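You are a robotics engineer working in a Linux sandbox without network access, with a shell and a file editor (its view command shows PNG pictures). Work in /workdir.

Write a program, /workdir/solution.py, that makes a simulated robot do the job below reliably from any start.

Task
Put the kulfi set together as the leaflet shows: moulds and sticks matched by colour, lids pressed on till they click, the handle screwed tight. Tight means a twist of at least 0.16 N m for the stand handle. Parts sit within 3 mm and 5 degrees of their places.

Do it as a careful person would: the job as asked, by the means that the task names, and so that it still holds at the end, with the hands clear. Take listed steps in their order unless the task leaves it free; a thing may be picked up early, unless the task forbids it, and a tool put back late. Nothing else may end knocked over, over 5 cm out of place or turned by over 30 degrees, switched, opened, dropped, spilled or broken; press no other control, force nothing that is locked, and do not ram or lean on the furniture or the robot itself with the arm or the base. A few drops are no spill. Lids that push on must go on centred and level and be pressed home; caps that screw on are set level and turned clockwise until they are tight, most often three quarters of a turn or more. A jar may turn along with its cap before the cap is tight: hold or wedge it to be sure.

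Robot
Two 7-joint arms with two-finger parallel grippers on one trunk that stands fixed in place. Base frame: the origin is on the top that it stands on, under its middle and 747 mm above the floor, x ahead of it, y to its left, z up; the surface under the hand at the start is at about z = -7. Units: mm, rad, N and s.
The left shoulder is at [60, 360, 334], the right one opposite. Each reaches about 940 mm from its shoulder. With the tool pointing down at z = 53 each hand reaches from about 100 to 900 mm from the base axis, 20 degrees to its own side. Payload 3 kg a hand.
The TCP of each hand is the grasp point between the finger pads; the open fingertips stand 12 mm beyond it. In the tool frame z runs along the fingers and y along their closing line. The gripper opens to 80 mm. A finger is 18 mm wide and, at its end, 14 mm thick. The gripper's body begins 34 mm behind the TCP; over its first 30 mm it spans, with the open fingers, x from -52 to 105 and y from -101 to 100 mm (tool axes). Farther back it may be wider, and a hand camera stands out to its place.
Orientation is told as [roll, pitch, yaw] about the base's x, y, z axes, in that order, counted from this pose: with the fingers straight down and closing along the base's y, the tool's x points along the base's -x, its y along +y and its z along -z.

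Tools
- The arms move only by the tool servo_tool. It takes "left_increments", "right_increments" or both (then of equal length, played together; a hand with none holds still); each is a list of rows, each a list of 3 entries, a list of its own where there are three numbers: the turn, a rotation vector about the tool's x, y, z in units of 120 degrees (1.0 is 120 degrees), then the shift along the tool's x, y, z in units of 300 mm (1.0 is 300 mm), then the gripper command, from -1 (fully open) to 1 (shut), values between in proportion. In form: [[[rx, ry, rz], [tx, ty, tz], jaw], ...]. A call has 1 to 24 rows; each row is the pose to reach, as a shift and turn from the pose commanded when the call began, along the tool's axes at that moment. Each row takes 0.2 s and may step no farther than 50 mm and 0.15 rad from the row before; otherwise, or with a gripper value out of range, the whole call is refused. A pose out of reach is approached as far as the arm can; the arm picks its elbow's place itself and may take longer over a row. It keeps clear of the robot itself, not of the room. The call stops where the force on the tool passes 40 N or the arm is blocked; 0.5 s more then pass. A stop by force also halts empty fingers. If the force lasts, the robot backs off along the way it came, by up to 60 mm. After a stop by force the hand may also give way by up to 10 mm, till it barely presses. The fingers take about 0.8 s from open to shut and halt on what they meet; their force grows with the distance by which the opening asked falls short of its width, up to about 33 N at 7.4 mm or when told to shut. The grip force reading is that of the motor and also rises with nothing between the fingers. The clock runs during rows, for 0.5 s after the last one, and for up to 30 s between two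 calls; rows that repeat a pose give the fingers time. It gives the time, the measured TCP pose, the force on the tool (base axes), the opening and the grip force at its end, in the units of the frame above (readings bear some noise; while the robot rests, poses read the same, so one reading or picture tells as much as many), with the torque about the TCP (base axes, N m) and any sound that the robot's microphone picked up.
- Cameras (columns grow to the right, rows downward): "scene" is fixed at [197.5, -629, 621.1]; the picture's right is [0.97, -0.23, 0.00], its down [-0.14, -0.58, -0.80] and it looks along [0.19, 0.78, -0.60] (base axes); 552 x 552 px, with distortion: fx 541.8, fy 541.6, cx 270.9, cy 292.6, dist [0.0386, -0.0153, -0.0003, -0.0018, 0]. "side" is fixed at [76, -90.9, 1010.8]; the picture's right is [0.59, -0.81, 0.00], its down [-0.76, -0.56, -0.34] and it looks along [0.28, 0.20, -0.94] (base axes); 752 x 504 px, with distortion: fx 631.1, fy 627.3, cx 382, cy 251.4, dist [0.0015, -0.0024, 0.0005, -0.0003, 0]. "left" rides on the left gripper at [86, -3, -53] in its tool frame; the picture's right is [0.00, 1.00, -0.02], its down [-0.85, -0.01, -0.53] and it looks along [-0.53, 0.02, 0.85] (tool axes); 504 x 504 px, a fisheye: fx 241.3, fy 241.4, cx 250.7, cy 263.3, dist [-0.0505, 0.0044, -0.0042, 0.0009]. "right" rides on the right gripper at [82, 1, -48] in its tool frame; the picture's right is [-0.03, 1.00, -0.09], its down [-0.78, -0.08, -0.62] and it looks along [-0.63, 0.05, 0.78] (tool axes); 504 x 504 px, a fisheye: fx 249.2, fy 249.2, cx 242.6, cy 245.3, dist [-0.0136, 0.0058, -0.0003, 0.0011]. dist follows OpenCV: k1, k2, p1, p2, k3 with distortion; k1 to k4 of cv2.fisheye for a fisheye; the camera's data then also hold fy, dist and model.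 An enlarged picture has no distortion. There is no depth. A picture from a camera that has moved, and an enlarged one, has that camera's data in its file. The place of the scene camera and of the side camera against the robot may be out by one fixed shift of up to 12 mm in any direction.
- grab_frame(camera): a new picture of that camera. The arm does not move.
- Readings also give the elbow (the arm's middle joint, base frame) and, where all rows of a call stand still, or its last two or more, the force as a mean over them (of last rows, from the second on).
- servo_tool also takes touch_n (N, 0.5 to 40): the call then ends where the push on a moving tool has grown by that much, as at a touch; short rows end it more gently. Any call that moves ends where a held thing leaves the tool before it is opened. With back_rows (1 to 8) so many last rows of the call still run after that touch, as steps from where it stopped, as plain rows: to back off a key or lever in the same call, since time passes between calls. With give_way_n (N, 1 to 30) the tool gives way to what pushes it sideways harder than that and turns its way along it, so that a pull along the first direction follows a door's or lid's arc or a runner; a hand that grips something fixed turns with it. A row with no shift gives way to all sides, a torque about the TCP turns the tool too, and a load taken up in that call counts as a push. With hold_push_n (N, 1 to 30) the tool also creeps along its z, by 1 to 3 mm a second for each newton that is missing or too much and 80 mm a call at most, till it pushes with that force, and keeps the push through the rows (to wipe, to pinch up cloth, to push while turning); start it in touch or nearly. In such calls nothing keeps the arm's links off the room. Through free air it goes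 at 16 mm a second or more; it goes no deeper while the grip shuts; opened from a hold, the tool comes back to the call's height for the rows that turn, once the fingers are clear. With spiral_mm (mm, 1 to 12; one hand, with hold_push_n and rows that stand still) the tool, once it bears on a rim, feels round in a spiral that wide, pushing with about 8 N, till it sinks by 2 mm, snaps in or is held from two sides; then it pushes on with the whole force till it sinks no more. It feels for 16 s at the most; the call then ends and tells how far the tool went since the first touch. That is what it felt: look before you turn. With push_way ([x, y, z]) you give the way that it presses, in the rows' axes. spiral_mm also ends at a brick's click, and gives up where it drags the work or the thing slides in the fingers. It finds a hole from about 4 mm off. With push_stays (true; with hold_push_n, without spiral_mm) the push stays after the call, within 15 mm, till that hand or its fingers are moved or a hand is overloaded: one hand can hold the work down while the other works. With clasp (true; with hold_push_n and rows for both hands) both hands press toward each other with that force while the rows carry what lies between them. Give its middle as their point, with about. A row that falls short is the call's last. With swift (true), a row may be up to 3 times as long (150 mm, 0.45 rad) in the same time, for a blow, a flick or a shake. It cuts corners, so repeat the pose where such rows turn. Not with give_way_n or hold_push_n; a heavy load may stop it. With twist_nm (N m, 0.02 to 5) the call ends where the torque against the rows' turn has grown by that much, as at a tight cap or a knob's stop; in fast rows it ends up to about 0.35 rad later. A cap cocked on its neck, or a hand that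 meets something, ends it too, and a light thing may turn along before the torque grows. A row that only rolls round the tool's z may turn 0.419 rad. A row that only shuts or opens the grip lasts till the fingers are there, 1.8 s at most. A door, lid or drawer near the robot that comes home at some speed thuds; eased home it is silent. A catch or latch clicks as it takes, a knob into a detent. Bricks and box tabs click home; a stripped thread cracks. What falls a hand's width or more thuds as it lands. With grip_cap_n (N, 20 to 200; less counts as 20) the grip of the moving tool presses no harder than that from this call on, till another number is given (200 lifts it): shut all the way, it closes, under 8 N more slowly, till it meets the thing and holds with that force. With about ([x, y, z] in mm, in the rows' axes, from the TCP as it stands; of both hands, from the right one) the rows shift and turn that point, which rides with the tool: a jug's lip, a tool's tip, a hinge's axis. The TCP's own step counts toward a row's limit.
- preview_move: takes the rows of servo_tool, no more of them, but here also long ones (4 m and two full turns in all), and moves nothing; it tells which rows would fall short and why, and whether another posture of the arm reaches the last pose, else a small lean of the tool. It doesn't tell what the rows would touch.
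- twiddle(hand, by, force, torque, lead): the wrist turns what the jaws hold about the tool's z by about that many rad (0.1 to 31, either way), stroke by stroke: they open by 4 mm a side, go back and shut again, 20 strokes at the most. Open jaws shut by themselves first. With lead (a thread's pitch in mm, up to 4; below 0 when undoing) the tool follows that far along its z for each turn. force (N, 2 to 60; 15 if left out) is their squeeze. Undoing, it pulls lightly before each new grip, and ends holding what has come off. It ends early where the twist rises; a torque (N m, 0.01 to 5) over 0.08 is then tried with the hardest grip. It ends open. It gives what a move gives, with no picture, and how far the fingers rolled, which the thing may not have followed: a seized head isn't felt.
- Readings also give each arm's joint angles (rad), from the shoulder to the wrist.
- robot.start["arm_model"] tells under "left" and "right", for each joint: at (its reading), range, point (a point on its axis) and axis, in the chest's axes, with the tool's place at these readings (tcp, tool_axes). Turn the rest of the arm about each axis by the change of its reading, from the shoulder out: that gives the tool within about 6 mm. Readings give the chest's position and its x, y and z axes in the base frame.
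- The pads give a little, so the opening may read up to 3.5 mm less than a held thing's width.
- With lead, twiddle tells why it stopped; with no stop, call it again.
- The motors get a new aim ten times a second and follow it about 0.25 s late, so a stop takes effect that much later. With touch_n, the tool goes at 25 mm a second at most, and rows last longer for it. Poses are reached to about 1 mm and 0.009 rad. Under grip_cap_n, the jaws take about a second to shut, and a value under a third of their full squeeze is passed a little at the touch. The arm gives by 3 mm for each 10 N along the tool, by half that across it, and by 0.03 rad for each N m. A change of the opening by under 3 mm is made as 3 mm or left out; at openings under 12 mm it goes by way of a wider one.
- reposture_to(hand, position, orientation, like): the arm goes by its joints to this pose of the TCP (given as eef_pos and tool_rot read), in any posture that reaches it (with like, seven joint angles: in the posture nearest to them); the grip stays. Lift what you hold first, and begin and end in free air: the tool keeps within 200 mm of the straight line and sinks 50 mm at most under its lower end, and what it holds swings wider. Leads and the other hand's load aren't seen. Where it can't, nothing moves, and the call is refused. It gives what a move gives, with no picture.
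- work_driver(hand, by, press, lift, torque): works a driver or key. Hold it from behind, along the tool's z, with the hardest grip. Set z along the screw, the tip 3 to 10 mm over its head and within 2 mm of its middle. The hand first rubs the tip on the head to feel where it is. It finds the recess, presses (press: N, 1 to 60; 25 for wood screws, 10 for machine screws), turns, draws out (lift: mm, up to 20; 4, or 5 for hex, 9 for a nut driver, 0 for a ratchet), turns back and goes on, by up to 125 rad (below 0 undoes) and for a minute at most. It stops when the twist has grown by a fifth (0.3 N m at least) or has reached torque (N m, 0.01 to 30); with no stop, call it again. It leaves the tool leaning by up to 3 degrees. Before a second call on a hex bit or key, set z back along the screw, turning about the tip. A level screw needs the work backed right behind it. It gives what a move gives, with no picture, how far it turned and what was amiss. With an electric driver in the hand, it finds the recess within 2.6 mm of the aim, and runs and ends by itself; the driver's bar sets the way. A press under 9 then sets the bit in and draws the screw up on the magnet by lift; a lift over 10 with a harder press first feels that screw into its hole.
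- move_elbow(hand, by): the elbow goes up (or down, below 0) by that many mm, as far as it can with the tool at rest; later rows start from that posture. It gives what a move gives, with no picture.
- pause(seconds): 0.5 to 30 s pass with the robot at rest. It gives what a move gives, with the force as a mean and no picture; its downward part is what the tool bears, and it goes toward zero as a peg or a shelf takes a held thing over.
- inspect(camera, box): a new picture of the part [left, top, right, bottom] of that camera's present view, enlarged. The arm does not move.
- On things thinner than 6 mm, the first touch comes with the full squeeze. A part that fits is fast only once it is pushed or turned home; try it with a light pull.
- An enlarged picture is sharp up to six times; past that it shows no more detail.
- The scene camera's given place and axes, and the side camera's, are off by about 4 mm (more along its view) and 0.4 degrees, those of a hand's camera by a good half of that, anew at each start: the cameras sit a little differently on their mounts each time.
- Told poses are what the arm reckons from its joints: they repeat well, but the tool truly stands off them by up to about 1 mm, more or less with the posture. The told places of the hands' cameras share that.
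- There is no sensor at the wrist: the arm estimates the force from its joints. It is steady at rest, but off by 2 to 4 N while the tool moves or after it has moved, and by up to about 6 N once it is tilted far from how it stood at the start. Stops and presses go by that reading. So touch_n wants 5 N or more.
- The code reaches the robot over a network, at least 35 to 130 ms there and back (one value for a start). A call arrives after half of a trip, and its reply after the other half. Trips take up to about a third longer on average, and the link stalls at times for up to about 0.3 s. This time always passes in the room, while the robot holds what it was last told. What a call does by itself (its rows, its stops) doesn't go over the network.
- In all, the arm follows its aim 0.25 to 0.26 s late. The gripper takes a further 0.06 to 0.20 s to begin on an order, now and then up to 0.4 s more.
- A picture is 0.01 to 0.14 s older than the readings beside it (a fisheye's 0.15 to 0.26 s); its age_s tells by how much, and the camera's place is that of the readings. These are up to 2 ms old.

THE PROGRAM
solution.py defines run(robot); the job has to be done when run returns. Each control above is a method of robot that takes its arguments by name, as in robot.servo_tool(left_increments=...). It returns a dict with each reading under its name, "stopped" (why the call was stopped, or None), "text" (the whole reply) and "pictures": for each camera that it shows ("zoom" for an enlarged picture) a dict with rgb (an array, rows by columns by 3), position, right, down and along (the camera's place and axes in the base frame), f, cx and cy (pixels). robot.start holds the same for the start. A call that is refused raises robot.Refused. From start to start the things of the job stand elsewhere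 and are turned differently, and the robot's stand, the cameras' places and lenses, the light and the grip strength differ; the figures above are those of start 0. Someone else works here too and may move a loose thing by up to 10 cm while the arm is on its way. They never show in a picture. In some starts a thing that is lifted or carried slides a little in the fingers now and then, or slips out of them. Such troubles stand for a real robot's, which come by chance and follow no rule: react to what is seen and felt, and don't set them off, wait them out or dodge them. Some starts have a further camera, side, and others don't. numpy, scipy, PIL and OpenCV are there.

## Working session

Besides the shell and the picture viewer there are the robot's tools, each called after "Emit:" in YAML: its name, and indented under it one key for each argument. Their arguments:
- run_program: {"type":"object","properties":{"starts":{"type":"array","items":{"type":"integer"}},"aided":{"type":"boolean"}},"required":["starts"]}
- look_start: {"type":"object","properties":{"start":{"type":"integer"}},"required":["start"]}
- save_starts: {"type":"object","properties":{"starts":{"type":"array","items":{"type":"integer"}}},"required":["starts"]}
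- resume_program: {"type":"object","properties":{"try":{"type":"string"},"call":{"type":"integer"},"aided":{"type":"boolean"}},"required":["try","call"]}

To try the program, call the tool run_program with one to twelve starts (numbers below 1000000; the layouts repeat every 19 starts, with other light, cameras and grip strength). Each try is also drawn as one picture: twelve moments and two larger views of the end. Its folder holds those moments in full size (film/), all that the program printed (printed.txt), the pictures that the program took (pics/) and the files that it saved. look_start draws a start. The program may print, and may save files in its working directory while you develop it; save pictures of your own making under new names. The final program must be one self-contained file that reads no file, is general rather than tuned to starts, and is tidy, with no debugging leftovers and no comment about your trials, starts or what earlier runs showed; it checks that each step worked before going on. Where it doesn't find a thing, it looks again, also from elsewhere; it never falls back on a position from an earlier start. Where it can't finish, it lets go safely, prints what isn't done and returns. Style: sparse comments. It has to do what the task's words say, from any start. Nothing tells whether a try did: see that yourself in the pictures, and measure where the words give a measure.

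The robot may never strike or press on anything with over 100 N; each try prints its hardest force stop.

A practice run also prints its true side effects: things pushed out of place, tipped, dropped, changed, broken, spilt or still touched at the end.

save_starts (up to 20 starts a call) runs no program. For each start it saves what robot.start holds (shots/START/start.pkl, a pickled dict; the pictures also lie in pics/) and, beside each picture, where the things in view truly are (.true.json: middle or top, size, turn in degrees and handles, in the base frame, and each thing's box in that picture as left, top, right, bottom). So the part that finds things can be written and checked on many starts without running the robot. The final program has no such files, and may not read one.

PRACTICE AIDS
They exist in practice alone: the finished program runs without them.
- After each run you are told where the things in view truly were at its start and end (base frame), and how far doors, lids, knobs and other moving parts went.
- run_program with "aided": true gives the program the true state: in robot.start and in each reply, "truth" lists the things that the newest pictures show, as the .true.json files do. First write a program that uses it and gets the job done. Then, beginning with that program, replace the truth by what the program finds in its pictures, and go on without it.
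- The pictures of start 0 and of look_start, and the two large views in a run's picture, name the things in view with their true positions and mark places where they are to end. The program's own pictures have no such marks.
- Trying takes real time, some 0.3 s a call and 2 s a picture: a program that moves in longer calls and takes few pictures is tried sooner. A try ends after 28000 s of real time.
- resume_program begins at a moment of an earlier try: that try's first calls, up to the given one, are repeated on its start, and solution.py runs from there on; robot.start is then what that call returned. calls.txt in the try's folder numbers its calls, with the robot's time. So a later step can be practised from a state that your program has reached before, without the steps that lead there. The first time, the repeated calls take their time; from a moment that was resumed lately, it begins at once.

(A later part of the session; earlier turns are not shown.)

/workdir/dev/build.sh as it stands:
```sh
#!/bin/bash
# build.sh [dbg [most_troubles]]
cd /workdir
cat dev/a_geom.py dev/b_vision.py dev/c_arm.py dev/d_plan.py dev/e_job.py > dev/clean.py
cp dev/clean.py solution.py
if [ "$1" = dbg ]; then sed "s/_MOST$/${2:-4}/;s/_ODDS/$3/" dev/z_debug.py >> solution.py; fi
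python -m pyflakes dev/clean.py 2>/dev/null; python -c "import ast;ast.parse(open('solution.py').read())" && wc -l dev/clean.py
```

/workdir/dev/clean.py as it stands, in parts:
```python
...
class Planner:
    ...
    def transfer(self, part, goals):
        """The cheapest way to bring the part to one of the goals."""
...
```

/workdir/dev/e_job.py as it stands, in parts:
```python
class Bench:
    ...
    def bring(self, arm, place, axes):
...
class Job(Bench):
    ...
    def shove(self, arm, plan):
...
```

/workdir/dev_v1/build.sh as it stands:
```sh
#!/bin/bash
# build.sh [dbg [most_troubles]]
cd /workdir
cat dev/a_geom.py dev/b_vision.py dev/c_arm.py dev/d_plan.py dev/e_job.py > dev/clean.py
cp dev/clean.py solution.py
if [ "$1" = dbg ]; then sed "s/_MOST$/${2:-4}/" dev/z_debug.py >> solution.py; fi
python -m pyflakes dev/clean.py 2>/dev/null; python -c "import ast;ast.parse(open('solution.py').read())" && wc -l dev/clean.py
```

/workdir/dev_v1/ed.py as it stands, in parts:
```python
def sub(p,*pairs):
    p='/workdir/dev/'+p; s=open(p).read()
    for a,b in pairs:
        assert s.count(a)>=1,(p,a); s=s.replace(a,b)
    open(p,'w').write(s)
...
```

```bash
cd /workdir && sed -n 1160,1313p solution.py; sed -n 1591,1840p solution.py
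```

```text
class Planner:
    """Chooses arms, grips and tool poses for one state of the table.

    Goals map poses of a part to the cost of going on from there, which is 0 for a seat.
    Failures are pairs of arm and approach, with no arm where something was in the fingers' way.
    """

    def __init__(self, arms, relief, failures):
        self.arms, self.relief, self.bodies, self.failures = arms, relief, relief.bodies, failures
        self.approaches = {}

    def free_arms(self):
        return [arm for arm in self.arms if not arm.held]

    @lru_cache(maxsize=2)
    def relief_round(self, part):
        """The relief without the part and what it sits on."""
        others = [body for body in self.bodies if body is not part and
                  (body.kind == "plate" or not part.upright or np.linalg.norm((body.centre - part.centre)[:2]) > 8)]
        relief = Relief(self.relief.middle, self.relief.far, self.relief.ledges, others, part.hull()[:, 0].max() - 8)
        if len(others) == len(self.bodies):
            relief.layers = self.relief.layers
        return relief

    def rate(self, arm, places, axes, opening, relief, cost):
        """Adds to the poses' costs for nearness to things, to the arm's limits and to poses that failed."""
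        cost = cost + np.arccos(-axes[:, 2, 2].clip(-1, 1))
        rows = np.flatnonzero(cost < np.inf)
        cost[rows] += relief.penalty(*(places[rows, None] + points @ axes[rows].swapaxes(1, 2)
                                       for points in arm.surface(opening)))
        rows = np.flatnonzero(cost < np.inf)
        if len(rows):
            lifts = np.array([0, 70, 170])[:, None, None] * UP
            joints, ease = arm.reach((places[rows] + lifts).reshape(-1, 3), np.tile(axes[rows], (len(lifts), 1, 1)))
            joints, ease = joints[:len(rows)], ease.reshape(len(lifts), -1).min(0)
            balls = arm.chain.wrist_points(joints)
            ease = np.min([ease, relief.wrist_room(balls) / 15, (relief.leeway(balls) - 50) / 20], axis=0)
            cost[rows] += np.where(ease > 0, 1.5 * (1 - ease) ** 2 + 0.15 * np.abs(joints[:, 6]), np.inf)
        for culprit, failed in self.failures:
            alike = np.exp(-((axes - failed.axes) ** 2).sum((1, 2)))
            apart = np.linalg.norm(places - failed.place, axis=1)
            cost += (culprit is arm) * (apart < 25) * (1 + 4 * alike)
            cost += (culprit is None) * (apart < 15) * 7 * (axes[:, :, 1] @ failed.axes[:, 1]) ** 4
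        return cost

    def weigh(self, arm, part, grip, relief):
        places, axes = grip_poses(part, grip, np.radians(np.arange(0, 360, 7.5)))
        roll = np.abs(axes[:, 2, 1])
        opening = grip.width + (GRASP_PLAY if part in self.bodies else RELEASE_PLAY)
        fits = not part.contains(places[0] + arm.surface(opening)[1] @ axes[0].T, 2).any()
        cost = np.where(fits & (roll < (0.15 if grip.lands else 0.3)) & (axes[:, 2, 2] < 0.3), 4 * roll, np.inf)
        cost = self.rate(arm, places, axes, opening, relief, cost)
        return Approach(cost.min(), places[cost.argmin()], axes[cost.argmin()])

    def options(self, part, pairs):
        """The best approach to the part for each pair of arm and grip."""
        relief = self.relief_round(part)
        for arm, grip in pairs:
            if (arm, part, grip) not in self.approaches:
                self.approaches[arm, part, grip] = self.weigh(arm, part, grip, relief)
        return [self.approaches[arm, part, grip] for arm, grip in pairs]

    def transfer(self, part, goals):
        """The cheapest way to bring the part to one of the goals."""
        best = NO_TRANSFER
        if part.kind == "lid" and part.axis[2] < -0.2:
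            return next((plan for plan in self.pick_ups(part) if np.cos(plan.grip.lean) < -0.85), best)
        pairs = [(arm, grip) for arm in self.arms for grip in grips(part)
                 if (grip.final or any(goals.values())) and not (arm.held and part in self.bodies)]
        starts = dict(zip(pairs, self.options(part, pairs)))
        for goal in sorted(goals, key=goals.get):
            fitting = [pair for pair in pairs
                       if (pair[1].final or goals[goal]) and starts[pair].cost + goals[goal] < best.cost]
            for pair, end in zip(fitting, self.options(goal, fitting) if fitting else []):
                if starts[pair].cost + end.cost + goals[goal] < best.cost:
                    best = Transfer(starts[pair].cost + end.cost + goals[goal], *pair, part, starts[pair])
        return best

    def pick_ups(self, part):
        """The possible ways to take the part, the easiest first."""
        pairs = list(product(self.free_arms(), grips(part)))
        plans = [Transfer(start.cost, *pair, part, start) for pair, start in zip(pairs, self.options(part, pairs))]
        return sorted((plan for plan in plans if plan.cost < np.inf), key=COST)

    def stroke(self, arm, part, places, axes, strokes, cost):
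        """The easiest of several strokes with shut fingers, as its start and its shift."""
        relief = self.relief_round(part)
        for progress in (0.5, 1):
            cost = self.rate(arm, places + progress * strokes, axes, 0, relief, cost)
        row = cost.argmin()
        return Approach(cost[row] / 3, places[row], axes[row]), np.broadcast_to(strokes, places.shape)[row]

    def slides(self, part):
        """The free ways for the part along the table, as (way, length, the part at the end)."""
        bodies, bearing = self.relief_round(part).bodies, np.arctan2(part.axis[1], part.axis[0])
        for way, length in product(heading(bearing + np.arange(16) * np.pi / 8), (30, 60, 90)):
            stages = [part.at(part.foot + shift * way, part.axis) for shift in range(15, length + 1, 15)]
            if not any(stage.overlaps(body) and not (stage is stages[0] and part.overlaps(body))
                       for stage, body in product(stages, bodies)):
                yield way, length, stages[-1].flat() if part.kind == "lid" else stages[-1]

    def shoves(self, part):
        """Ways to push the part from behind with shut fingers. Each tells where the part should end up."""
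        yaw, pitch, gap = (v.ravel() for v in np.meshgrid(np.radians(np.arange(0, 360, 15)),
                                                          [-0.55, -0.3, 0, 0.2, 0.4], [0, 10, 20]))
        axes = np.array([tool_axes(*angles) for angles in zip(yaw, pitch)])
        share = 0.2 if part.upright else 0.5 if part.kind in ("mould", "lid") else 0.8
        for (way, length, moved), arm in product(self.slides(part), self.free_arms()):
            behind = part.foot + share * part.height * part.axis - np.outer(np.arange(0, 140, 2), way)
            back = behind[np.flatnonzero(part.contains(behind, 15)).max(initial=10)]
            places = back - 4 * UP - np.outer(gap, way) - FINGERTIP * axes[:, :, 2]
            cost = self.rate(arm, places, axes, 0, self.relief, gap / 10)
            start, shift = self.stroke(arm, part, places, axes, np.outer(length + 5 + gap / 2, way), cost)
            yield Shove(start.cost + 5 + length / 15, arm, shift, moved, start)

    def drags(self, part):
        """Ways to draw a lid out of a corner, with the shut fingers in its hollow or else on its leading edge."""
        if part.kind != "lid":
            return
        axes = np.array([tool_axes(yaw, pitch) for yaw in np.radians(np.arange(0, 360, 15))
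                         for pitch in np.arange(-0.8, 0.7, 0.1)])
        holds = (0, 0.8) if part.axis[2] < -0.85 else (0.8,)
        for (way, length, moved), arm, hold in product(self.slides(part), self.free_arms(), holds):
            edge = part.centre + hold * part.radius * unit(way - (way @ part.axis) * part.axis)
            places = edge - FINGERTIP * axes[:, :, 2]
            cost = self.rate(arm, places, axes, 0, self.relief_round(part), 0)
            start, shift = self.stroke(arm, part, places, axes, (length + 10) * way, cost)
            yield Drag(start.cost + 5 + 8 * hold + length / 15, arm, shift, moved, start)

    def relocation(self, kind, shift):
        """The easiest way to carry the stand, without turning it, by its handle or post."""
        part = next(body for body in self.bodies if body.kind == kind)
        others = [body for body in self.bodies if np.linalg.norm((body.centre - part.centre)[:2]) > 80 * part.scale]
        reliefs = self.relief_round(part), Relief(self.relief.middle, self.relief.far, self.relief.ledges, others)
        plans = []
        for arm, grip in product(self.free_arms(), grips(part)):
            places, axes = grip_poses(part, grip, np.radians(np.arange(0, 360, 15)))
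            cost = np.zeros(len(places))
            for offset, relief in zip((0, shift), reliefs):
                cost = self.rate(arm, places + offset, axes, grip.width + GRASP_PLAY, relief, cost)
            start = Approach(cost.min(), places[cost.argmin()], axes[cost.argmin()])
            plans.append(Relocation(start.cost, arm, shift, part, start))
        return min(plans, key=COST, default=NO_TRANSFER)

    def extended(self, goals, stopovers):
        """The goals together with those stopovers from which one of them can be reached."""
        costs = {spot: 4 + self.transfer(spot, goals).cost for spot in stopovers}
        return {**goals, **{spot: cost for spot, cost in costs.items() if cost < np.inf}}

    def delivery(self, arm, goals):
        """The cheapest goal for the part that the arm holds, as (cost, goal, approach)."""
        ends = [(self.options(goal, [(arm, arm.grip)])[0], goal) for goal in goals if arm.grip.final or goals[goal]]
        return min([(end.cost + goals[goal], goal, end) for end, goal in ends] + [(np.inf, None, None)], key=COST)

class Job(Bench):
    """The steps of the assembly."""

    MOST_TROUBLES, MOST_REPEATS, MOST_STEPS = 30, 5, 130
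    CRAMPED = 250
    HOVER = {"handle": 25, "mould": 25, "lid": 38, "stick": 14}

    def __init__(self, robot):
        super().__init__(robot)
        self.attempt = []
        self.steps = iter(range(self.MOST_STEPS))

    def planner(self, without=()):
        return Planner(self.arms, self.relief(without), self.failures)

    def free_spots(self, part):
        """Flat places, the roomiest and handiest first, where the part can be set down."""
        _, y, z = self.middle
        grid = ground_grid(((150, self.far), (y - 420, y + 420)), 2, z)
        spots = grid[roughness(self.views, grid, part.radii[0] + 13) < 0.035]
        spots = spots[(spots[:, 0] > 190) & (spots[:, 0] < self.far - 40) & (np.abs(spots[:, 1] - y) < 380)]
        room = np.min([np.linalg.norm(spots[:, None, :2] - body.hull()[:, :2], axis=2).min(1) - 50 * (not body.upright)
                       for body in self.bodies() if body is not part], axis=0)
        room[np.linalg.norm((spots - self.stand.foot)[:, :2], axis=1) < self.stand.radius] = 0
        merit = np.where(room > part.radius + 8, np.minimum(room, 100) + np.minimum(spots[:, 0], 250) / 2, -np.inf)
        for arm in self.arms:
            merit += np.interp(np.linalg.norm((spots - arm.chain.shoulder)[:, :2], axis=1),
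                               [180, 340, 680, 800], [-150, 0, 0, -30])
        chosen = []
        while len(chosen) < 16 and np.isfinite(merit).any():
            chosen.append(spots[merit.argmax()] + UP * TRAY_FLOOR / 2)
            apart = np.linalg.norm(spots - chosen[-1], axis=1)
            merit -= np.where(apart < 45, np.inf, np.maximum(200 - apart, 0) / 5)
        return chosen

    def goal_sets(self, planner, part):
        """Ever wider choices of where to bring the part: its seats, places to stand it, places to lay it."""
        seats = (self.stand.seat(part.kind, ring) for ring in self.stand.ready(part.kind))
        goals = {seat: 0.0 for seat in seats if seat.colour == part.colour
                 and not any(other.covers(seat) for other in self.loose if other is not part)}
        yield goals
        spots = feet = self.free_spots(part)
        if part.kind == "stick":
            feet = [socket.foot for socket in self.sockets if not any(map(part.at(socket.foot).resembles, self.loose))]
        goals = planner.extended(goals, [part.at(foot) for foot in feet])
        yield goals
        bearings = [] if part.kind == "lid" else np.radians(np.arange(0, 360, 45))
        yield planner.extended(goals, [part.laid(spot, bearing) for spot in spots[:6] for bearing in bearings])

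    def best_transfer(self, planner, parts):
        """The easiest transfer of one of the parts, by way of stopovers where no arm can do it in one go."""
        choices = {part: self.goal_sets(planner, part) for part in parts if planner.pick_ups(part)}
        for good_enough in (7, 18, np.inf):
            best = min((planner.transfer(part, next(goals)) for part, goals in choices.items()),
                       key=COST, default=NO_TRANSFER)
            if best.cost < good_enough:
                break
        return best

    def best_shove(self, planner, part):
        """The shove or drag after which the part is easiest to take, or else nearest to a roomy place."""
        later = self.planner(without=[part])
        *_, goals = self.goal_sets(later, part)
        spots, best = self.free_spots(part)[:6], NO_TRANSFER
        for shove in sorted([*planner.shoves(part), *planner.drags(part)], key=COST):
            if shove.cost + 5 >= best.cost:
                break
            front = part.centre + unit(shove.stroke) * ((part.hull() - part.centre) @ unit(shove.stroke)).max()
            track = np.linspace(front, front + shove.stroke, int(np.linalg.norm(shove.stroke) / 2))[4:-4] * [1, 1, 0]
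            rim = roughness(self.views, track[:, None] + [self.middle[2] * UP] * 3, 1).max() > 0.06
            remoteness = min((np.linalg.norm(shove.part.centre - spot) for spot in spots), default=0)
            cost = shove.cost + 40 * rim + min(later.transfer(shove.part, goals).cost, 30 + remoteness / 5)
            if cost < best.cost:
                best = shove._replace(cost=cost)
        return best

    def best_removal(self, planner, part):
        """The easiest pick-up among the fewest neighbours that have to go for the fingers to get at the part."""
        near = sorted((other for other in self.loose if other is not part),
                      key=lambda other: np.linalg.norm(other.hull()[:, None] - part.hull(), axis=2).min())
        for count in range(1, 5):
            later = self.planner(without=near[:count])
            if (any(plan.cost < 6 for plan in later.pick_ups(part))
                    or any(plan.start.cost < 2.5 for plan in later.drags(part))):
                plan = min((plan for other in near[:count] for plan in planner.pick_ups(other)),
                           key=COST, default=NO_TRANSFER)
                effort = sum(7 if other.kind == "stick" else 3 for other in near[:count])
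                return Removal(plan.cost + 22 + effort, *plan[1:])
        return NO_TRANSFER

    def elbow_room(self, places):
        return np.min([np.linalg.norm((places - arm.chain.shoulder)[..., :2], axis=-1) for arm in self.arms], axis=0)

    def stand_shifts(self):
        """Straight ways, each well apart from the others, along which the stand can go to a free place."""
        foot, radius = self.stand.foot, self.stand.radius
        relief = Relief(self.middle, self.far, self.ledges, self.loose + self.sockets)
        cell = np.rint(foot[:2] - relief.CORNER)[::-1].astype(int).tolist()
        free = cv2.circle(1 - self.ledges.astype(np.uint8), cell, int(radius + 20), 1, -1)
        free[relief.layer(0, 0).reshape(free.shape) > foot[2]] = 0
        room = cv2.distanceTransform(free, cv2.DIST_L2, 5).ravel()
        shifts = ground_grid([(-130, 131)] * 2, 5, 0).reshape(-1, 3)
        along = room[relief.cells(np.linspace(foot, foot + shifts, 14))]
        handy = self.elbow_room(foot + shifts)
        astray = np.linalg.norm(foot + shifts - self.middle, axis=1)
        merit = np.minimum(handy, 330) / 3 + np.minimum(along[-1] - radius, 30) - np.clip(astray, 20, 60)
        merit[(along.min(0) < min(radius + 3, along[0, 0] - 1)) | (along[-1] < radius + 5) | (handy < self.CRAMPED + 10)
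              | (foot[0] + shifts[:, 0] + radius > self.far - 25)] = 0
        chosen = [0 * UP]
        while True:
            merit[np.linalg.norm(shifts - chosen[-1], axis=1) < 40] = 0
            if len(chosen) > 4 or not merit.any():
                return chosen[1:]
            chosen.append(shifts[merit.argmax()])

    def best_relocation(self, planner, parts):
        """The move of the stand after which one of the parts is easiest to bring home."""
        best = NO_TRANSFER
        for shift in self.stand_shifts():
            plan = planner.relocation("post" if self.stand.vacant("handle") else "handle", shift)
            if plan.cost < best.cost:
                later = copy.copy(self)
                later.stand = self.stand.moved(shift, 0 * UP, self.stand.foot)
                cost = plan.cost + 15 + later.best_transfer(later.planner(), parts).cost
                best = min(best, plan._replace(cost=cost), key=COST)
        return best

    def choose(self, kind):
        """What to do next. Fallen parts come first, because the stand is more in the way the fuller it is."""
        planner = self.planner()
        parts = [part for part in self.loose if part.kind == kind]
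        if not parts:
            raise Trouble(f"no further {kind} is to be seen")
        if self.elbow_room(self.stand.foot) < self.CRAMPED:
            best = self.best_relocation(planner, parts)
            if best.cost < 45:
                return best
        best = self.best_transfer(planner, [part for part in parts if not part.upright])
        if best.cost > 24 or best.start.cost > 6:
            best = min(best, self.best_transfer(planner, [part for part in parts if part.upright]), key=COST)
        if best.cost > 24:
            best = min(best, self.best_relocation(planner, parts), *(self.best_shove(planner, part) for part in parts),
                       *(self.best_removal(planner, part) for part in parts if not planner.pick_ups(part)), key=COST)
        if best.cost == np.inf:
            raise Trouble(f"no {kind} can be reached")
        return best

    def fetch(self, plan):
        arm, grip, part = plan.arm, plan.grip, plan.part
        self.attempt = [(arm, plan.start)]
        self.bring(arm, plan.start.place, plan.start.axes)
        arm.set_jaws(grip.width + GRASP_PLAY)
        arm.clicked = False

        def aim(error):
            nonlocal part
            with suppress(Hidden):
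                part = self.locate(arm, part, error)
            rotation = turn(swing(plan.part.axis, part.axis))
            place = part.foot + rotation @ (plan.start.place - plan.part.foot)
            arm.move(np.r_[place[:2], arm.place[2]], rotation @ plan.start.axes)
            return place

        arm.look()
        hover = np.r_[aim(4)[:2], part.hull()[:, 2].max() + FINGERTIP + 18]
        if not arm.sink(hover):
            raise Trouble(f"the hand met something above the {part}")
        arm.settle()
        place = aim(2)
        if arm.feel(place - 3 * grip.lands * UP, 6 if grip.lands else 8, gentle=9 if grip.lands else 4):
            if arm.place[2] > place[2] + 4:
                self.attempt.append((None, plan.start))
                raise Trouble(f"the hand met something beside the {part}")
            arm.move(arm.place + 0.6 * UP)
        arm.set_jaws(0)
        if not -6 < arm.width - grip.width < 3:
            arm.set_jaws(grip.width + GRASP_PLAY)
            raise Trouble(f"the fingers missed the {part}")
        self.loose.remove(plan.part)
        self.note_socket(part)
        arm.grip = grip
        arm.attach(part, arm.measured)
        arm.held = arm.held.at(arm.held.foot * [1, 0, 1], unit(arm.held.axis * [1, 0, 1]))
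        ring = self.stand.ring_at(part)
        rest = self.stand.seat(part.kind, ring).foot - part.foot
        half_in = np.hypot(*rest[:2]) < 4 and -rest[2] < self.depth(part) - 3
        if part.kind in ("handle", "lid") and grip.final and half_in and self.push_home(arm, arm.place + rest * UP):
            return self.finish(arm, ring)
        self.lift(arm, part)

    def lift(self, arm, part):
        """Raises a part, having drawn it out from under whatever it could catch on."""
        hull = part.hull(48)
        for body in self.bodies():
            away = min((hull - body.centre) * [1, 1, 0], key=np.linalg.norm)
            missing = body.radius + 3 - np.linalg.norm(away)
            if missing > 0 and body.upright and body.top[2] > hull[:, 2].max() + 5:
                arm.feel(arm.place + min(missing + 1, 15) * unit(away) + UP)
        arm.move(arm.place + 40 * (part.axis if part.upright else UP), step=12)

    def remove(self, plan):
        self.fetch(plan)
        if plan.arm.held:
            self.put_aside(plan.arm)

    def rearrange(self, plan):
        """Moves something along the table, and looks where it has got to."""
        arm = plan.arm
        self.failures.append((arm, plan.start))
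        self.bring(arm, plan.start.place, plan.start.axes)
        {Shove: self.shove, Drag: self.drag, Relocation: self.carry_stand}[type(plan)](arm, plan)
        arm.move(arm.place + 50 * UP, step=15)
        self.survey()

    def shove(self, arm, plan):
        arm.set_jaws(0)
        if arm.feel(plan.start.place, 6, gentle=9):
            if arm.place[2] > plan.start.place[2] + 6:
                raise Trouble(f"the hand met something beside the {plan.part}")
            arm.move(arm.place + 1.5 * UP)
        arm.feel(arm.place + plan.stroke, 6)
        arm.move(arm.place - 3 * unit(plan.stroke))

    def drag(self, arm, plan):
        """The fingers feel for the lid again after each short pull, because one that leans sinks under them."""
        arm.set_jaws(0)
        lowest = plan.part.hull()[:, 2].min() + FINGERTIP + 3
        if not arm.sink(plan.start.place + 40 * UP):
            raise Trouble(f"the hand met something above the {plan.part}")
        for pull in (5, 5, 5, np.linalg.norm(plan.stroke) - 15):
            arm.feel(np.r_[arm.place[:2], min(lowest, arm.place[2] - 1)], 6, gentle=35)
            arm.feel(arm.place + pull * unit(plan.stroke) - UP, 9)

    def carry_stand(self, arm, plan):
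        """Carries the stand, just clear of the table, to another place."""
        width = side_grip(plan.part, 0, 0.0).width
        arm.set_jaws(width + GRASP_PLAY)
        self.locate_stand(arm, arm.look(), 4)
        place = plan.start.place + (self.stand.foot - plan.part.foot) * [1, 1, 0]
        arm.move(np.r_[place[:2], arm.place[2]])
        if arm.feel(place, gentle=4) and arm.place[2] > place[2] + 4:
            raise Trouble("the hand met something above the stand")
        arm.set_jaws(0)
        if abs(arm.width - width) < 5:
            arm.move(arm.place + 6 * UP, step=3)
            arm.feel(arm.place + plan.stroke, 10)
            arm.feel(arm.place - 7 * UP, 12, gentle=7)
        arm.set_jaws(width + GRASP_PLAY)

    def hand_over(self, giver):
```

```bash
cd /workdir && sed -n 1,47p solution.py; sed -n 1840,2060p solution.py
```

```text
"""Assembles the kulfi set in the leaflet's order: handle, moulds, lids, sticks.

The hand cameras find the parts by colour and refine them by fitting their outlines.
Lengths are in mm. Part sizes are those of a stand 178 mm wide; the set's scale is measured.
"""
import copy
from collections import Counter, namedtuple
from contextlib import suppress
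from functools import lru_cache
from itertools import product
from operator import itemgetter

import cv2
import numpy as np
from scipy.optimize import least_squares
from scipy.spatial.transform import Rotation

X, Y, UP = np.eye(3)
TOOL_DOWN = np.diag([-1.0, 1.0, -1.0])
RING_COLOURS = ("pink", "yellow", "green")
ORDER = ("handle", "mould", "lid", "stick")
HOSTS = {"lid": "mould", "stick": "lid"}

# Outer profiles as (radius, height), and further circles that show on a part.
PROFILES = {
    "handle": [(10.5, 0), (10.6, 14.9), (6.7, 22.0), (6.7, 61.2), (16.4, 70.7), (16.6, 87.8), (14.3, 91.8)],
    "mould": [(13.5, 0), (21.25, 81.65), (20.55, 82.2)],
    "lid": [(24.05, 0), (24.05, 10.45), (22.85, 11.65), (7.2, 11.9), (7.2, 16.9), (6.7, 17.4)],
    "stick": [(1.5, 0), (2.9, 2.7), (2.9, 75.3), (7.7, 75.35), (7.7, 78.3), (6.0, 80.3), (6.6, 109), (4.8, 114)],
    "socket": [(7.0, 0), (7.0, 33)],
    "post": [(7.8, 0), (7.8, 71.5), (3.8, 71.55), (3.8, 84)],
    "plate": [(89, 0), (89, 50.5)],
    "unknown": [(900, 0), (900, 135)],
}
CIRCLES = {"mould": [(19.7, 82.2), (11.8, 0)], "lid": [(4.95, 17.4), (3.45, 15.9), (21.9, 0)]}
MOULD_FLOOR, LID_HOLE = (10.6, 1.5), (3.9, 10.0)
BORES = {"lid": 4.95}
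RING_PITCH, RING_OUTER, RING_INNER, PLATE_HEIGHT = 61.5, 25.3, 18.5, 50.5
# Height of a part's foot above the table when it is home, and when it starts to go in.
SEAT_HEIGHT = {"handle": 71.5, "mould": 6.5, "lid": 80.6, "stick": 23.0}
ENTRY_HEIGHT = {"handle": 84.0, "mould": 50.5, "lid": 89.3, "stick": 98.0}
TRAY_FLOOR, TRAY_RIM = 4.0, 14.0
THREAD_LEAD, TIGHT_TORQUE = 1.25, 0.28
FINGERTIP, PAD_MIDDLE, PAD_HALF_WIDTH, PAD_GIVE = 12.0, 3.3, 9.0, 1.8
GRIPPER_IN_PICTURE = np.s_[470:495, 200:300]


    def hand_over(self, giver):
        """Passes a lid that was taken upside down to the other hand, which takes it the right way up."""
        taker = giver.other
        if taker.held:
            self.put_aside(taker)
        self.bring(giver, *easier_pose(giver, giver.held.at([400, 0, self.middle[2] + 320], taker.outward * Y), 0))
        giver.settle()
        self.locate_held(giver)
        lid = giver.carried(giver.measured)
        taker.grip = side_grip(lid, 0, 0.0)
        place, axes = easier_pose(taker, lid, np.pi / 2)
        self.travel(taker, place + 120 * lid.axis, axes)
        taker.set_jaws(taker.grip.width + 2 * GRASP_PLAY)
        taker.move(place + 50 * lid.axis, step=15)
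        taker.feel(place, 10)
        if np.linalg.norm(taker.measured[0] - place) < 5:
            taker.set_jaws(0)
        if abs(taker.width - taker.grip.width) < 4:
            giver.held = None
            taker.attach(lid, taker.measured)
        (giver if taker.held else taker).set_jaws(taker.grip.width + 2 * GRASP_PLAY)
        taker.move(place + 120 * lid.axis, step=15)
        if not taker.held:
            raise Trouble(f"the {lid} could not be handed over")

    def deliver(self, arm):
        if arm.held.kind == "lid" and np.cos(arm.grip.lean) < 0:
            return self.hand_over(arm)
        planner = self.planner()
        for goals, good_enough in zip(self.goal_sets(planner, arm.held), (4, 14, np.inf)):
            cost, goal, end = planner.delivery(arm, goals)
            if cost < good_enough:
                break
        else:
            self.put_aside(arm)
            raise Trouble("a part had to be put aside for a new grip")
        self.attempt = [(arm, end)]
        self.bring(arm, end.place, end.axes)
        view = arm.look()
        if self.locate_held(arm):
            return
        if goals[goal]:
            self.set_down(arm, goal)
        else:
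            ring = self.stand.ring_at(goal)
            with suppress(Trouble):
                self.locate_stand(arm, view, 4)
            self.fit_in(arm, ring)

    def align(self, arm, goal):
        """Brings the held part in line above `goal`. Gives the tool's place once the part is down there."""
        axes = turn(swing(arm.carried().axis, goal.axis)) @ arm.axes
        place = goal.foot - axes @ arm.held.foot
        arm.move(place + UP * (arm.carried().foot - goal.foot)[2], axes, 10)
        return place

    def release(self, arm):
        part, arm.held = arm.carried(arm.measured), None
        self.loose.append(part)
        arm.set_jaws(arm.grip.width + RELEASE_PLAY)
        arm.move(np.r_[arm.place[:2], part.hull()[:, 2].max() + FINGERTIP + 25], step=15)
        return self.loose.pop()

    def set_down(self, arm, spot):
        if not arm.sink(self.align(arm, spot) + (45 if spot.kind == "stick" else 25) * UP):
            raise Trouble(f"something is in the way of the {spot}")
        arm.settle()
        self.locate_held(arm)
        touched = arm.feel(self.align(arm, spot) - 8 * UP, 6, gentle=18)
        points = np.vstack([arm.held.hull(), arm.surface(arm.grip.width)[0]])
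        if not touched or (arm.place + points @ arm.axes.T)[:, 2].min() > self.middle[2] + TRAY_FLOOR + 5:
            raise Trouble(f"the {spot} found no flat place")
        arm.move(arm.place + 0.3 * UP)
        self.loose.append(spot.at(self.release(arm).foot, spot.axis))

    def depth(self, part):
        """How far a part goes into its seat."""
        return self.stand.scale * (ENTRY_HEIGHT[part.kind] - SEAT_HEIGHT[part.kind])

    def target(self, arm, kind, ring):
        """The seat of the held part, measured on what it goes into."""
        if kind not in HOSTS:
            self.locate_stand(arm, arm.zoom(self.stand), 1.5)
            return self.stand.seat(kind, ring)
        seat, host = self.stand.seat(kind, ring), self.stand.seat(HOSTS[kind], ring)
        return seat.at(seat.foot + (self.locate(arm, host, 1.5).top - host.top) * [1, 1, 0])

    def fit_in(self, arm, ring):
        seat = self.stand.seat(arm.held.kind, ring)
        hover = self.align(arm, seat) + UP * (self.depth(seat) + self.HOVER[seat.kind])
        if not arm.sink(hover):
            raise Trouble(f"something is in the way of the {seat}")
        for _ in range(3):
            arm.settle()
            if self.locate_held(arm):
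                return
            if self.push_home(arm, self.align(arm, self.target(arm, seat.kind, ring))):
                return self.finish(arm, ring)
            arm.move(np.r_[arm.place[:2], hover[2]], step=15)
        raise Trouble(f"the {seat} does not go in")

    def push_home(self, arm, place):
        """Lowers the held part into its seat by touch. Tells whether it got there."""
        kind, depth = arm.held.kind, self.depth(arm.held)
        if not arm.feel(place - 7 * UP, 6, gentle=min(depth, 6) + 13):
            return False
        short = arm.place[2] - place[2]
        if kind == "handle":
            return short < depth - 3
        if kind == "lid":
            for force in (24, 31, 36):
                if arm.clicked or short > depth - 1:
                    break
                arm.feel(arm.place - 19 * UP, force, gentle=19)
            return arm.clicked or arm.place[2] - place[2] < 0.8
        if kind == "stick" and short < depth - 8:
            arm.feel(place - 10 * UP, 14, gentle=19)
            return arm.place[2] - place[2] < 2.5
        return short < 1.6

    def finish(self, arm, ring):
        """Lets go of a part that has gone into its seat, and checks that it is home."""
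        kind = arm.held.kind
        if kind == "handle":
            self.screw_tight(arm)
        else:
            self.secured.add((kind, ring))
            self.release(arm)
        self.loose.append(self.stand.seat(kind, ring))
        self.locate_stand(arm, arm.look(), 4)
        part = self.locate(arm, self.stand.seat(kind, ring), 2, lean=0.03)
        self.loose.pop()
        self.book(part)

    def screw_tight(self, arm):
        upright = turn(swing(arm.axes[:, 2], -UP)) @ arm.axes
        knob = arm.carried().foot[2] + GRIP_SITES["handle"][0][0] * self.stand.scale + PAD_MIDDLE
        centred = np.r_[self.stand.foot[:2], knob]
        arm.held = None
        if np.linalg.norm(centred - arm.place) > 2 or arm.axes[2, 2] > -np.cos(0.03):
            arm.set_jaws(arm.grip.width + GRASP_PLAY)
            arm.move(centred, upright, 10)
        for _ in range(4):
            arm.twiddle(12, TIGHT_TORQUE)
            if arm.reply["stopped"]:
                break
        if "torque asked" in (arm.reply["stopped"] or ""):
            self.secured.add(("handle", None))
        arm.move(arm.place + 45 * UP, step=15)

    def assemble(self):
        self.survey()
        for _ in self.steps:
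            kinds = [kind for kind in ORDER if self.stand.vacant(kind)]
            if not kinds:
                return
            unsure = [part for part in self.unsure if part.kind == kinds[0]]
            loaded = [arm for arm in self.arms if arm.held and arm.held.kind == kinds[0]]
            if unsure:
                self.examine(unsure[0])
            elif loaded:
                self.deliver(loaded[0])
            else:
                plan = self.choose(kinds[0])
                {Transfer: self.fetch, Removal: self.remove}.get(type(plan), self.rearrange)(plan)

    def put_aside(self, arm):
        spots = self.free_spots(arm.held)
        poses = [arm.held.at(spot) for spot in spots if arm.held.kind != "stick"]
        poses += [arm.held.laid(spot, bearing) for spot in spots[:4] for bearing in np.radians(np.arange(0, 360, 60))]
        cost, goal, end = self.planner().delivery(arm, {pose: 1 if pose.upright else 5 for pose in poses})
        if cost == np.inf:
            return self.let_go(arm)
        self.bring(arm, end.place, end.axes)
        self.set_down(arm, goal)

    def let_go(self, arm):
        """Lowers the held part, whichever way up it is, till it touches, and opens the fingers."""
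        spots = np.array(self.free_spots(arm.held) or [np.r_[arm.rest_place[:2], self.middle[2]]])
        spot = spots[arm.reach(spots + 100 * UP, np.tile(TOOL_DOWN, (len(spots), 1, 1)))[1].argmax()]
        self.bring(arm, spot, TOOL_DOWN)
        arm.feel(spot, 6)
        self.release(arm)

    def leave(self):
        """Empties the hands and takes them clear."""
        for arm in sorted(self.arms, key=lambda arm: arm in self.parked):
            for step in (self.put_aside, self.let_go, self.let_go, self.park, self.park):
                if arm.held or step == self.park:
                    try:
                        step(arm)
                    except Trouble as trouble:
                        print(f"While leaving: {trouble}.")

    def run(self):
        marked, calibrated, troubles = False, False, []
        while len(troubles) < self.MOST_TROUBLES and max(Counter(troubles).values(), default=0) < self.MOST_REPEATS:
            try:
                if not calibrated:
                    self.find_stand()
                    if not marked:
                        self.mark_out()
                    marked = True
                    self.calibrate()
                    calibrated = True
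                self.assemble()
                break
            except (Trouble, np.linalg.LinAlgError) as trouble:
                print(f"Looking again: {trouble}.")
                troubles.append((str(trouble), len(self.secured)))
                self.failures, self.attempt = self.failures + self.attempt, []
        self.leave()
        if not calibrated:
            print("Not done: the stand could not be measured, so no part is fitted.")
            return
        missing = [str(self.stand.seat(kind, ring)) for kind in ORDER for ring in self.stand.vacant(kind)]
        print(f"Not done: {', '.join(missing)}." if missing else "The kulfi set is assembled.")


def run(robot):
    Job(robot).run()
```

```bash
cd /workdir && cat dev/ed.py && python - <<'E'
import sys; sys.path.insert(0,'dev')
from ed import *
sub('e_job.py',
("""        self.attempt = []
        self.steps = iter""","""        self.attempt, self.tried = [], Counter()
        self.steps = iter"""),
("""            cost = shove.cost + 40 * rim + min(later.transfer(shove.part, goals).cost, 30 + remoteness / 5)
""","""            cost = shove.cost + 40 * rim + 10 * self.tried[type(shove), len(self.secured)]
            cost += min(later.transfer(shove.part, goals).cost, 30 + remoteness / 5)
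"""),
("""        self.failures.append((arm, plan.start))
        self.bring(arm, plan.start.place, plan.start.axes)
        {Shove""","""        self.failures.append((arm, plan.start))
        self.tried[type(plan), len(self.secured)] += 1
        self.bring(arm, plan.start.place, plan.start.axes)
        {Shove"""))
E
cat dev/z_debug.py | sed -n 1,127p; dev/build.sh dbg 30
```

```text
def sub(p,*pairs):
    p='/workdir/dev/'+p; s=open(p).read()
    for a,b in pairs:
        assert s.count(a)>=1,(p,a); s=s.replace(a,b)
    open(p,'w').write(s)
def func(p,name,text,indent=4):
    """replace a def (method if indent=4) by text"""
    import re
    p='/workdir/dev/'+p; s=open(p).read()
    m=list(re.finditer(r'^'+' '*indent+r'def '+name+r'\(.*\n(?:(?:'+' '*(indent+1)+r'.*)?\n)*',s,re.M)); assert len(m)==1,(name,len(m)); m=m[0]
    old=m.group(0); tail=old[len(old.rstrip('\n')):]
    open(p,'w').write(s[:m.start()]+(text.strip('\n')+tail if text else '')+s[m.end():])


# ---------------------------------------------------------------- debug wrappers (never in the final file)
import pickle, time, traceback
np.set_printoptions(suppress=True, precision=1, linewidth=200)
_D = dict(n=0, t=0.0, log=[], rec=[], job=None, truth=None)
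def _log(*a): _D['log'].append(f"[{_D['n']} {_D['t']:.0f}s] " + ' '.join(str(x) for x in a))
def _plain(o):
    if isinstance(o, Body): return ('B', o.kind, o.colour, o.scale, o.foot, o.axis)
    if isinstance(o, Stand): return ('S', o.foot, o.axes, o.scale, o.colours, set(o.fitted))
    if isinstance(o, View): return ('V', o._n, o._pic, o.position, o.axes, o.tool, o.opening, o._grey)
    if isinstance(o, (list, tuple)): return [_plain(x) for x in o]
    return o
class _Spy:
    def __init__(s, r): s._r = r; s.start = r.start; s.Refused = r.Refused
    def __getattr__(s, name):
        f = getattr(s._r, name)
        def call(**kw):
            if _D.get('drop') and name == 'servo_tool': _drop(kw)
            r = f(**kw); _D['n'] += 1; _D['t'] = r.get('time', _D['t'])
            if r.get('truth'): _D['truth'] = r['truth']
            heard = [l for l in r['text'].split('\n') if 'heard' in l or 'rolled' in l or 'out of reach' in l]
            if 'out of reach' in r['text'] or name == 'reposture_to': heard += [r[k + '_joint angles'] for k in ('left', 'right')] + [r[k + '_eef_pos'] for k in ('left', 'right')]
            st = r.get('stopped')
            st = st and 'as much as was asked' not in st and st.split('; the commanded')[0]
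            if heard or st: _log('  !!', name, st or '', heard)
            return r
        return call
_RNG = np.random.default_rng()
def _drop(kw):
    arm, left = _D['drop']; rows = kw.get(arm.side + '_increments')
    if rows is None: return
    if not arm.held: _D['drop'] = None
    elif left < len(rows):
        for row in rows[left:]: row[2] = 1 - (arm.width + 6) / 40
        _D['drop'] = None; _log('DROP', arm.held, arm.place)
    else: _D['drop'] = arm, left - len(rows)
_vi = View.__init__
def _view_init(s, picture, position, axes, tool, opening, grey):
    _vi(s, picture, position, axes, tool, opening, grey); s._n = _D['n']; s._grey = grey
    s._pic = {k: v for k, v in picture.items() if k != 'rgb'}
View.__init__ = _view_init
def _true(b):
    T = [t for t in _D['truth'] or [] if t['name'].endswith(b.kind if isinstance(b, Body) else 'stand')]
    if not T: return ''
    t = min(T, key=lambda t: np.linalg.norm(np.array(t['centre']) - b.centre)); d = b.centre - t['centre']
    return f" err{d if isinstance(b, Body) else d[:2]} tt{t['tilt']}" if np.linalg.norm(d[:2]) < 20 else ''
_fit = fit_outline
def fit_outline(view, thing, moves, blockers=(), pivot=None):
    out, q = _fit(view, thing, moves, blockers, pivot)
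    who = [f.name for f in traceback.extract_stack()[:-1] if f.name[0] != '<' and f.name != 'fit_held'][-1]
    if who in ('refined', 'search_held'): return out, q
    view = view[0]
    q0 = q
    if who == 'locate_held': q = view.agreement(out)
    _D['rec'].append(('fit', who, _plain([view, thing, moves, blockers, pivot, out, q]), _D['truth']))
    ex = f"tilt{np.degrees(np.linalg.norm(swing(thing.axis, out.axis))):.1f}/{np.degrees(np.arccos(min(1,out.axis[2]))):.1f}" if isinstance(out, Body) else f"yaw{np.degrees(out.yaw - thing.yaw):.1f}"
    if who != 'calibrate' and who != 'spot_stand': _log('  fit', who, thing if isinstance(thing, Body) else 'stand', f"q{q:.2f} d{out.centre - thing.centre} {ex}{_true(out)}")
    return out, q0
def _wrap(cls, name, before=None, after=None):
    f = getattr(cls, name)
    def g(s, *a, **k):
        if before: before(s, *a, **k)
        t0 = time.process_time(); r = f(s, *a, **k); _D['cpu'] = time.process_time() - t0
        if after: after(s, r, *a, **k)
        return r
    setattr(cls, name, g)
_wrap(Arm, 'feel', after=lambda s, r, place, force=8, gentle=0: (r or gentle) and _log('  feel', force, 'touch' if r else 'free', 'left over', s.measured[0] - place, 'F', np.array(s.reply[s.side + '_contact_force'])))
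_wrap(Arm, 'set_jaws', after=lambda s, r, o: o == 0 and _log('  width', s.width, 'q', np.round(s.joints, 2).tolist()))
_wrap(Job, 'choose', after=lambda s, p, kind: _log('PLAN' + ' REMOVE' * isinstance(p, Removal) + ' RELOCATE' * isinstance(p, Relocation) + ' DRAG' * isinstance(p, Drag), p.part, p.part.foot, f'az{p.part.axis[2]:.2f}', p.arm.side, f"SHOVE{p.stroke}" if isinstance(p, (Shove, Drag, Relocation)) else f"lean{np.degrees(p.grip.lean):.0f} w{p.grip.width:.1f}", f"cost{p.cost:.1f}/{p.start.cost:.1f} cpu{_D['cpu']:.0f}"))
_wrap(Job, 'fit_in', before=lambda s, arm, ring: _log(' SEAT', arm.held, ring, 'q', np.round(arm.joints, 2).tolist()))
_wrap(Job, 'set_down', before=lambda s, arm, spot: _log(' STAGE', arm.held, spot.foot, 'q', np.round(arm.joints, 2).tolist()))
_wrap(Job, 'calibrate', after=lambda s, r: _log('CALIB', s.stand.foot, f"dia{178 * s.stand.scale:.1f} yaw{np.degrees(s.stand.yaw):.1f}", *[np.r_[a.eye_error[:3], 1000 * a.eye_error[3:]] for a in s.arms]))
def _surveyed(s, r):
    _D['rec'].append(('survey', '', _plain([s.views, s.stand, s.loose, dict(s.wanted()), s.middle]), _D['truth']))
    _log('SURVEY', len(s.views), 'views', len(s.loose), 'of', sum(s.wanted().values()), f"cpu{_D['cpu']:.0f} stand", s.stand.foot, '|', ' '.join(f"{p.colour[0]}{p.kind[0]}{'~' if p in s.unsure else ''}{p.centre[0]:.0f},{p.centre[1]:.0f}" for p in s.loose))
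_wrap(Job, 'survey', after=_surveyed)
_wrap(Job, 'book', after=lambda s, r, p: _log('  BOOK', p, 'loose' if p in s.loose else 'home', p.foot - s.stand.seat(p.kind, s.stand.ring_at(p)).foot, f'tilt{np.degrees(p.tilt):.1f}', _true(p)))
def _refined(s, r, o):
    _D['rec'].append(('refined', '', _plain([s.views, s.model, s.blockers, o, r]), _D['truth']))
    _log('  refined', s.model, len(s.views), *[f'{b[0]:.2f}({a[0]:.2f}){b[1].centre.round()}t{np.degrees(b[1].tilt):.0f}' for a, b in sorted(zip(o, r), key=lambda x: -x[1][0])[:3]])
_wrap(PartSearch, 'refined', after=_refined)
def _fetched(s, r, plan):
    k = plan.part.kind
    if plan.arm.held and plan.part.upright and _D.get('n' + k, 0) < _DROP.get('most', 3) and _RNG.random() < _DROP.get(k, 0):
        _D['n' + k] = _D.get('n' + k, 0) + 1 + 2 * (k == 'handle'); _D['drop'] = plan.arm, int(_RNG.integers(*_DROP.get('rows', (0, 32))))
_wrap(Job, 'fetch', after=_fetched)
_DROP = dict(_ODDS)
_adj = adjust
def adjust(stand, sightings):
    _D['rec'].append(('adjust', '', _plain([stand, sightings]), _D['truth'])); return _adj(stand, sightings)
def _trouble_init(s, m): Exception.__init__(s, m); _log('TROUBLE', m)
Trouble.__init__ = _trouble_init
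Job.MOST_TROUBLES = _MOST
_run = run
_STATE = None
_STOP = None
if _STOP: ORDER = ORDER; _choose = Job.choose
def _stop_choose(s, kind):
    if kind == _STOP: raise KeyboardInterrupt
    return _choose(s, kind)
if _STOP: Job.choose = _stop_choose
def _unplain(o):
    if o[0] == 'B': return Body(*o[1:])
    s = Stand(o[1], 0, o[3], o[4]); s.axes = o[2]; s.fitted = o[5]; return s
if _STATE:
    def _run(robot):
        import base64
        st = pickle.loads(base64.b64decode(_STATE)); J = Job(robot)
        J.stand = _unplain(st['stand']); J.loose = [_unplain(b) for b in st['loose']]; J.sockets = [_unplain(b) for b in st['sockets']]
        J.mark_out(); J.middle, J.far, J.views, J.secured = st['middle'], st['far'], [None], set(J.stand.fitted)
        for a, e in zip(J.arms, st['eyes']): a.eye_error = e
        J.find_stand = J.mark_out = J.calibrate = lambda: None
        J.run()
_print = print
def print(*a):
    if not str(a[0]).startswith('Looking again'): _print(*a)
def run(robot):
    robot = _Spy(robot)
    if len(robot.start.get('pictures', ())) < 3:
        robot.start = {**robot.start, **robot.pause(seconds=1), 'pictures': {k: robot.grab_frame(camera=k)['pictures'][k] for k in ('left', 'right')}}
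    try: _run(robot)
    except KeyboardInterrupt: print('stopped early as asked')
    except Exception: _log(traceback.format_exc()); print(traceback.format_exc()[-700:])
    finally:
        open('log.txt', 'w').write('\n'.join(_D['log']) + '\n'); pickle.dump(_D['rec'], open('rec.pkl', 'wb'))
        print('calls', _D['n'], 'time', _D['t'])
2062 dev/clean.py
```

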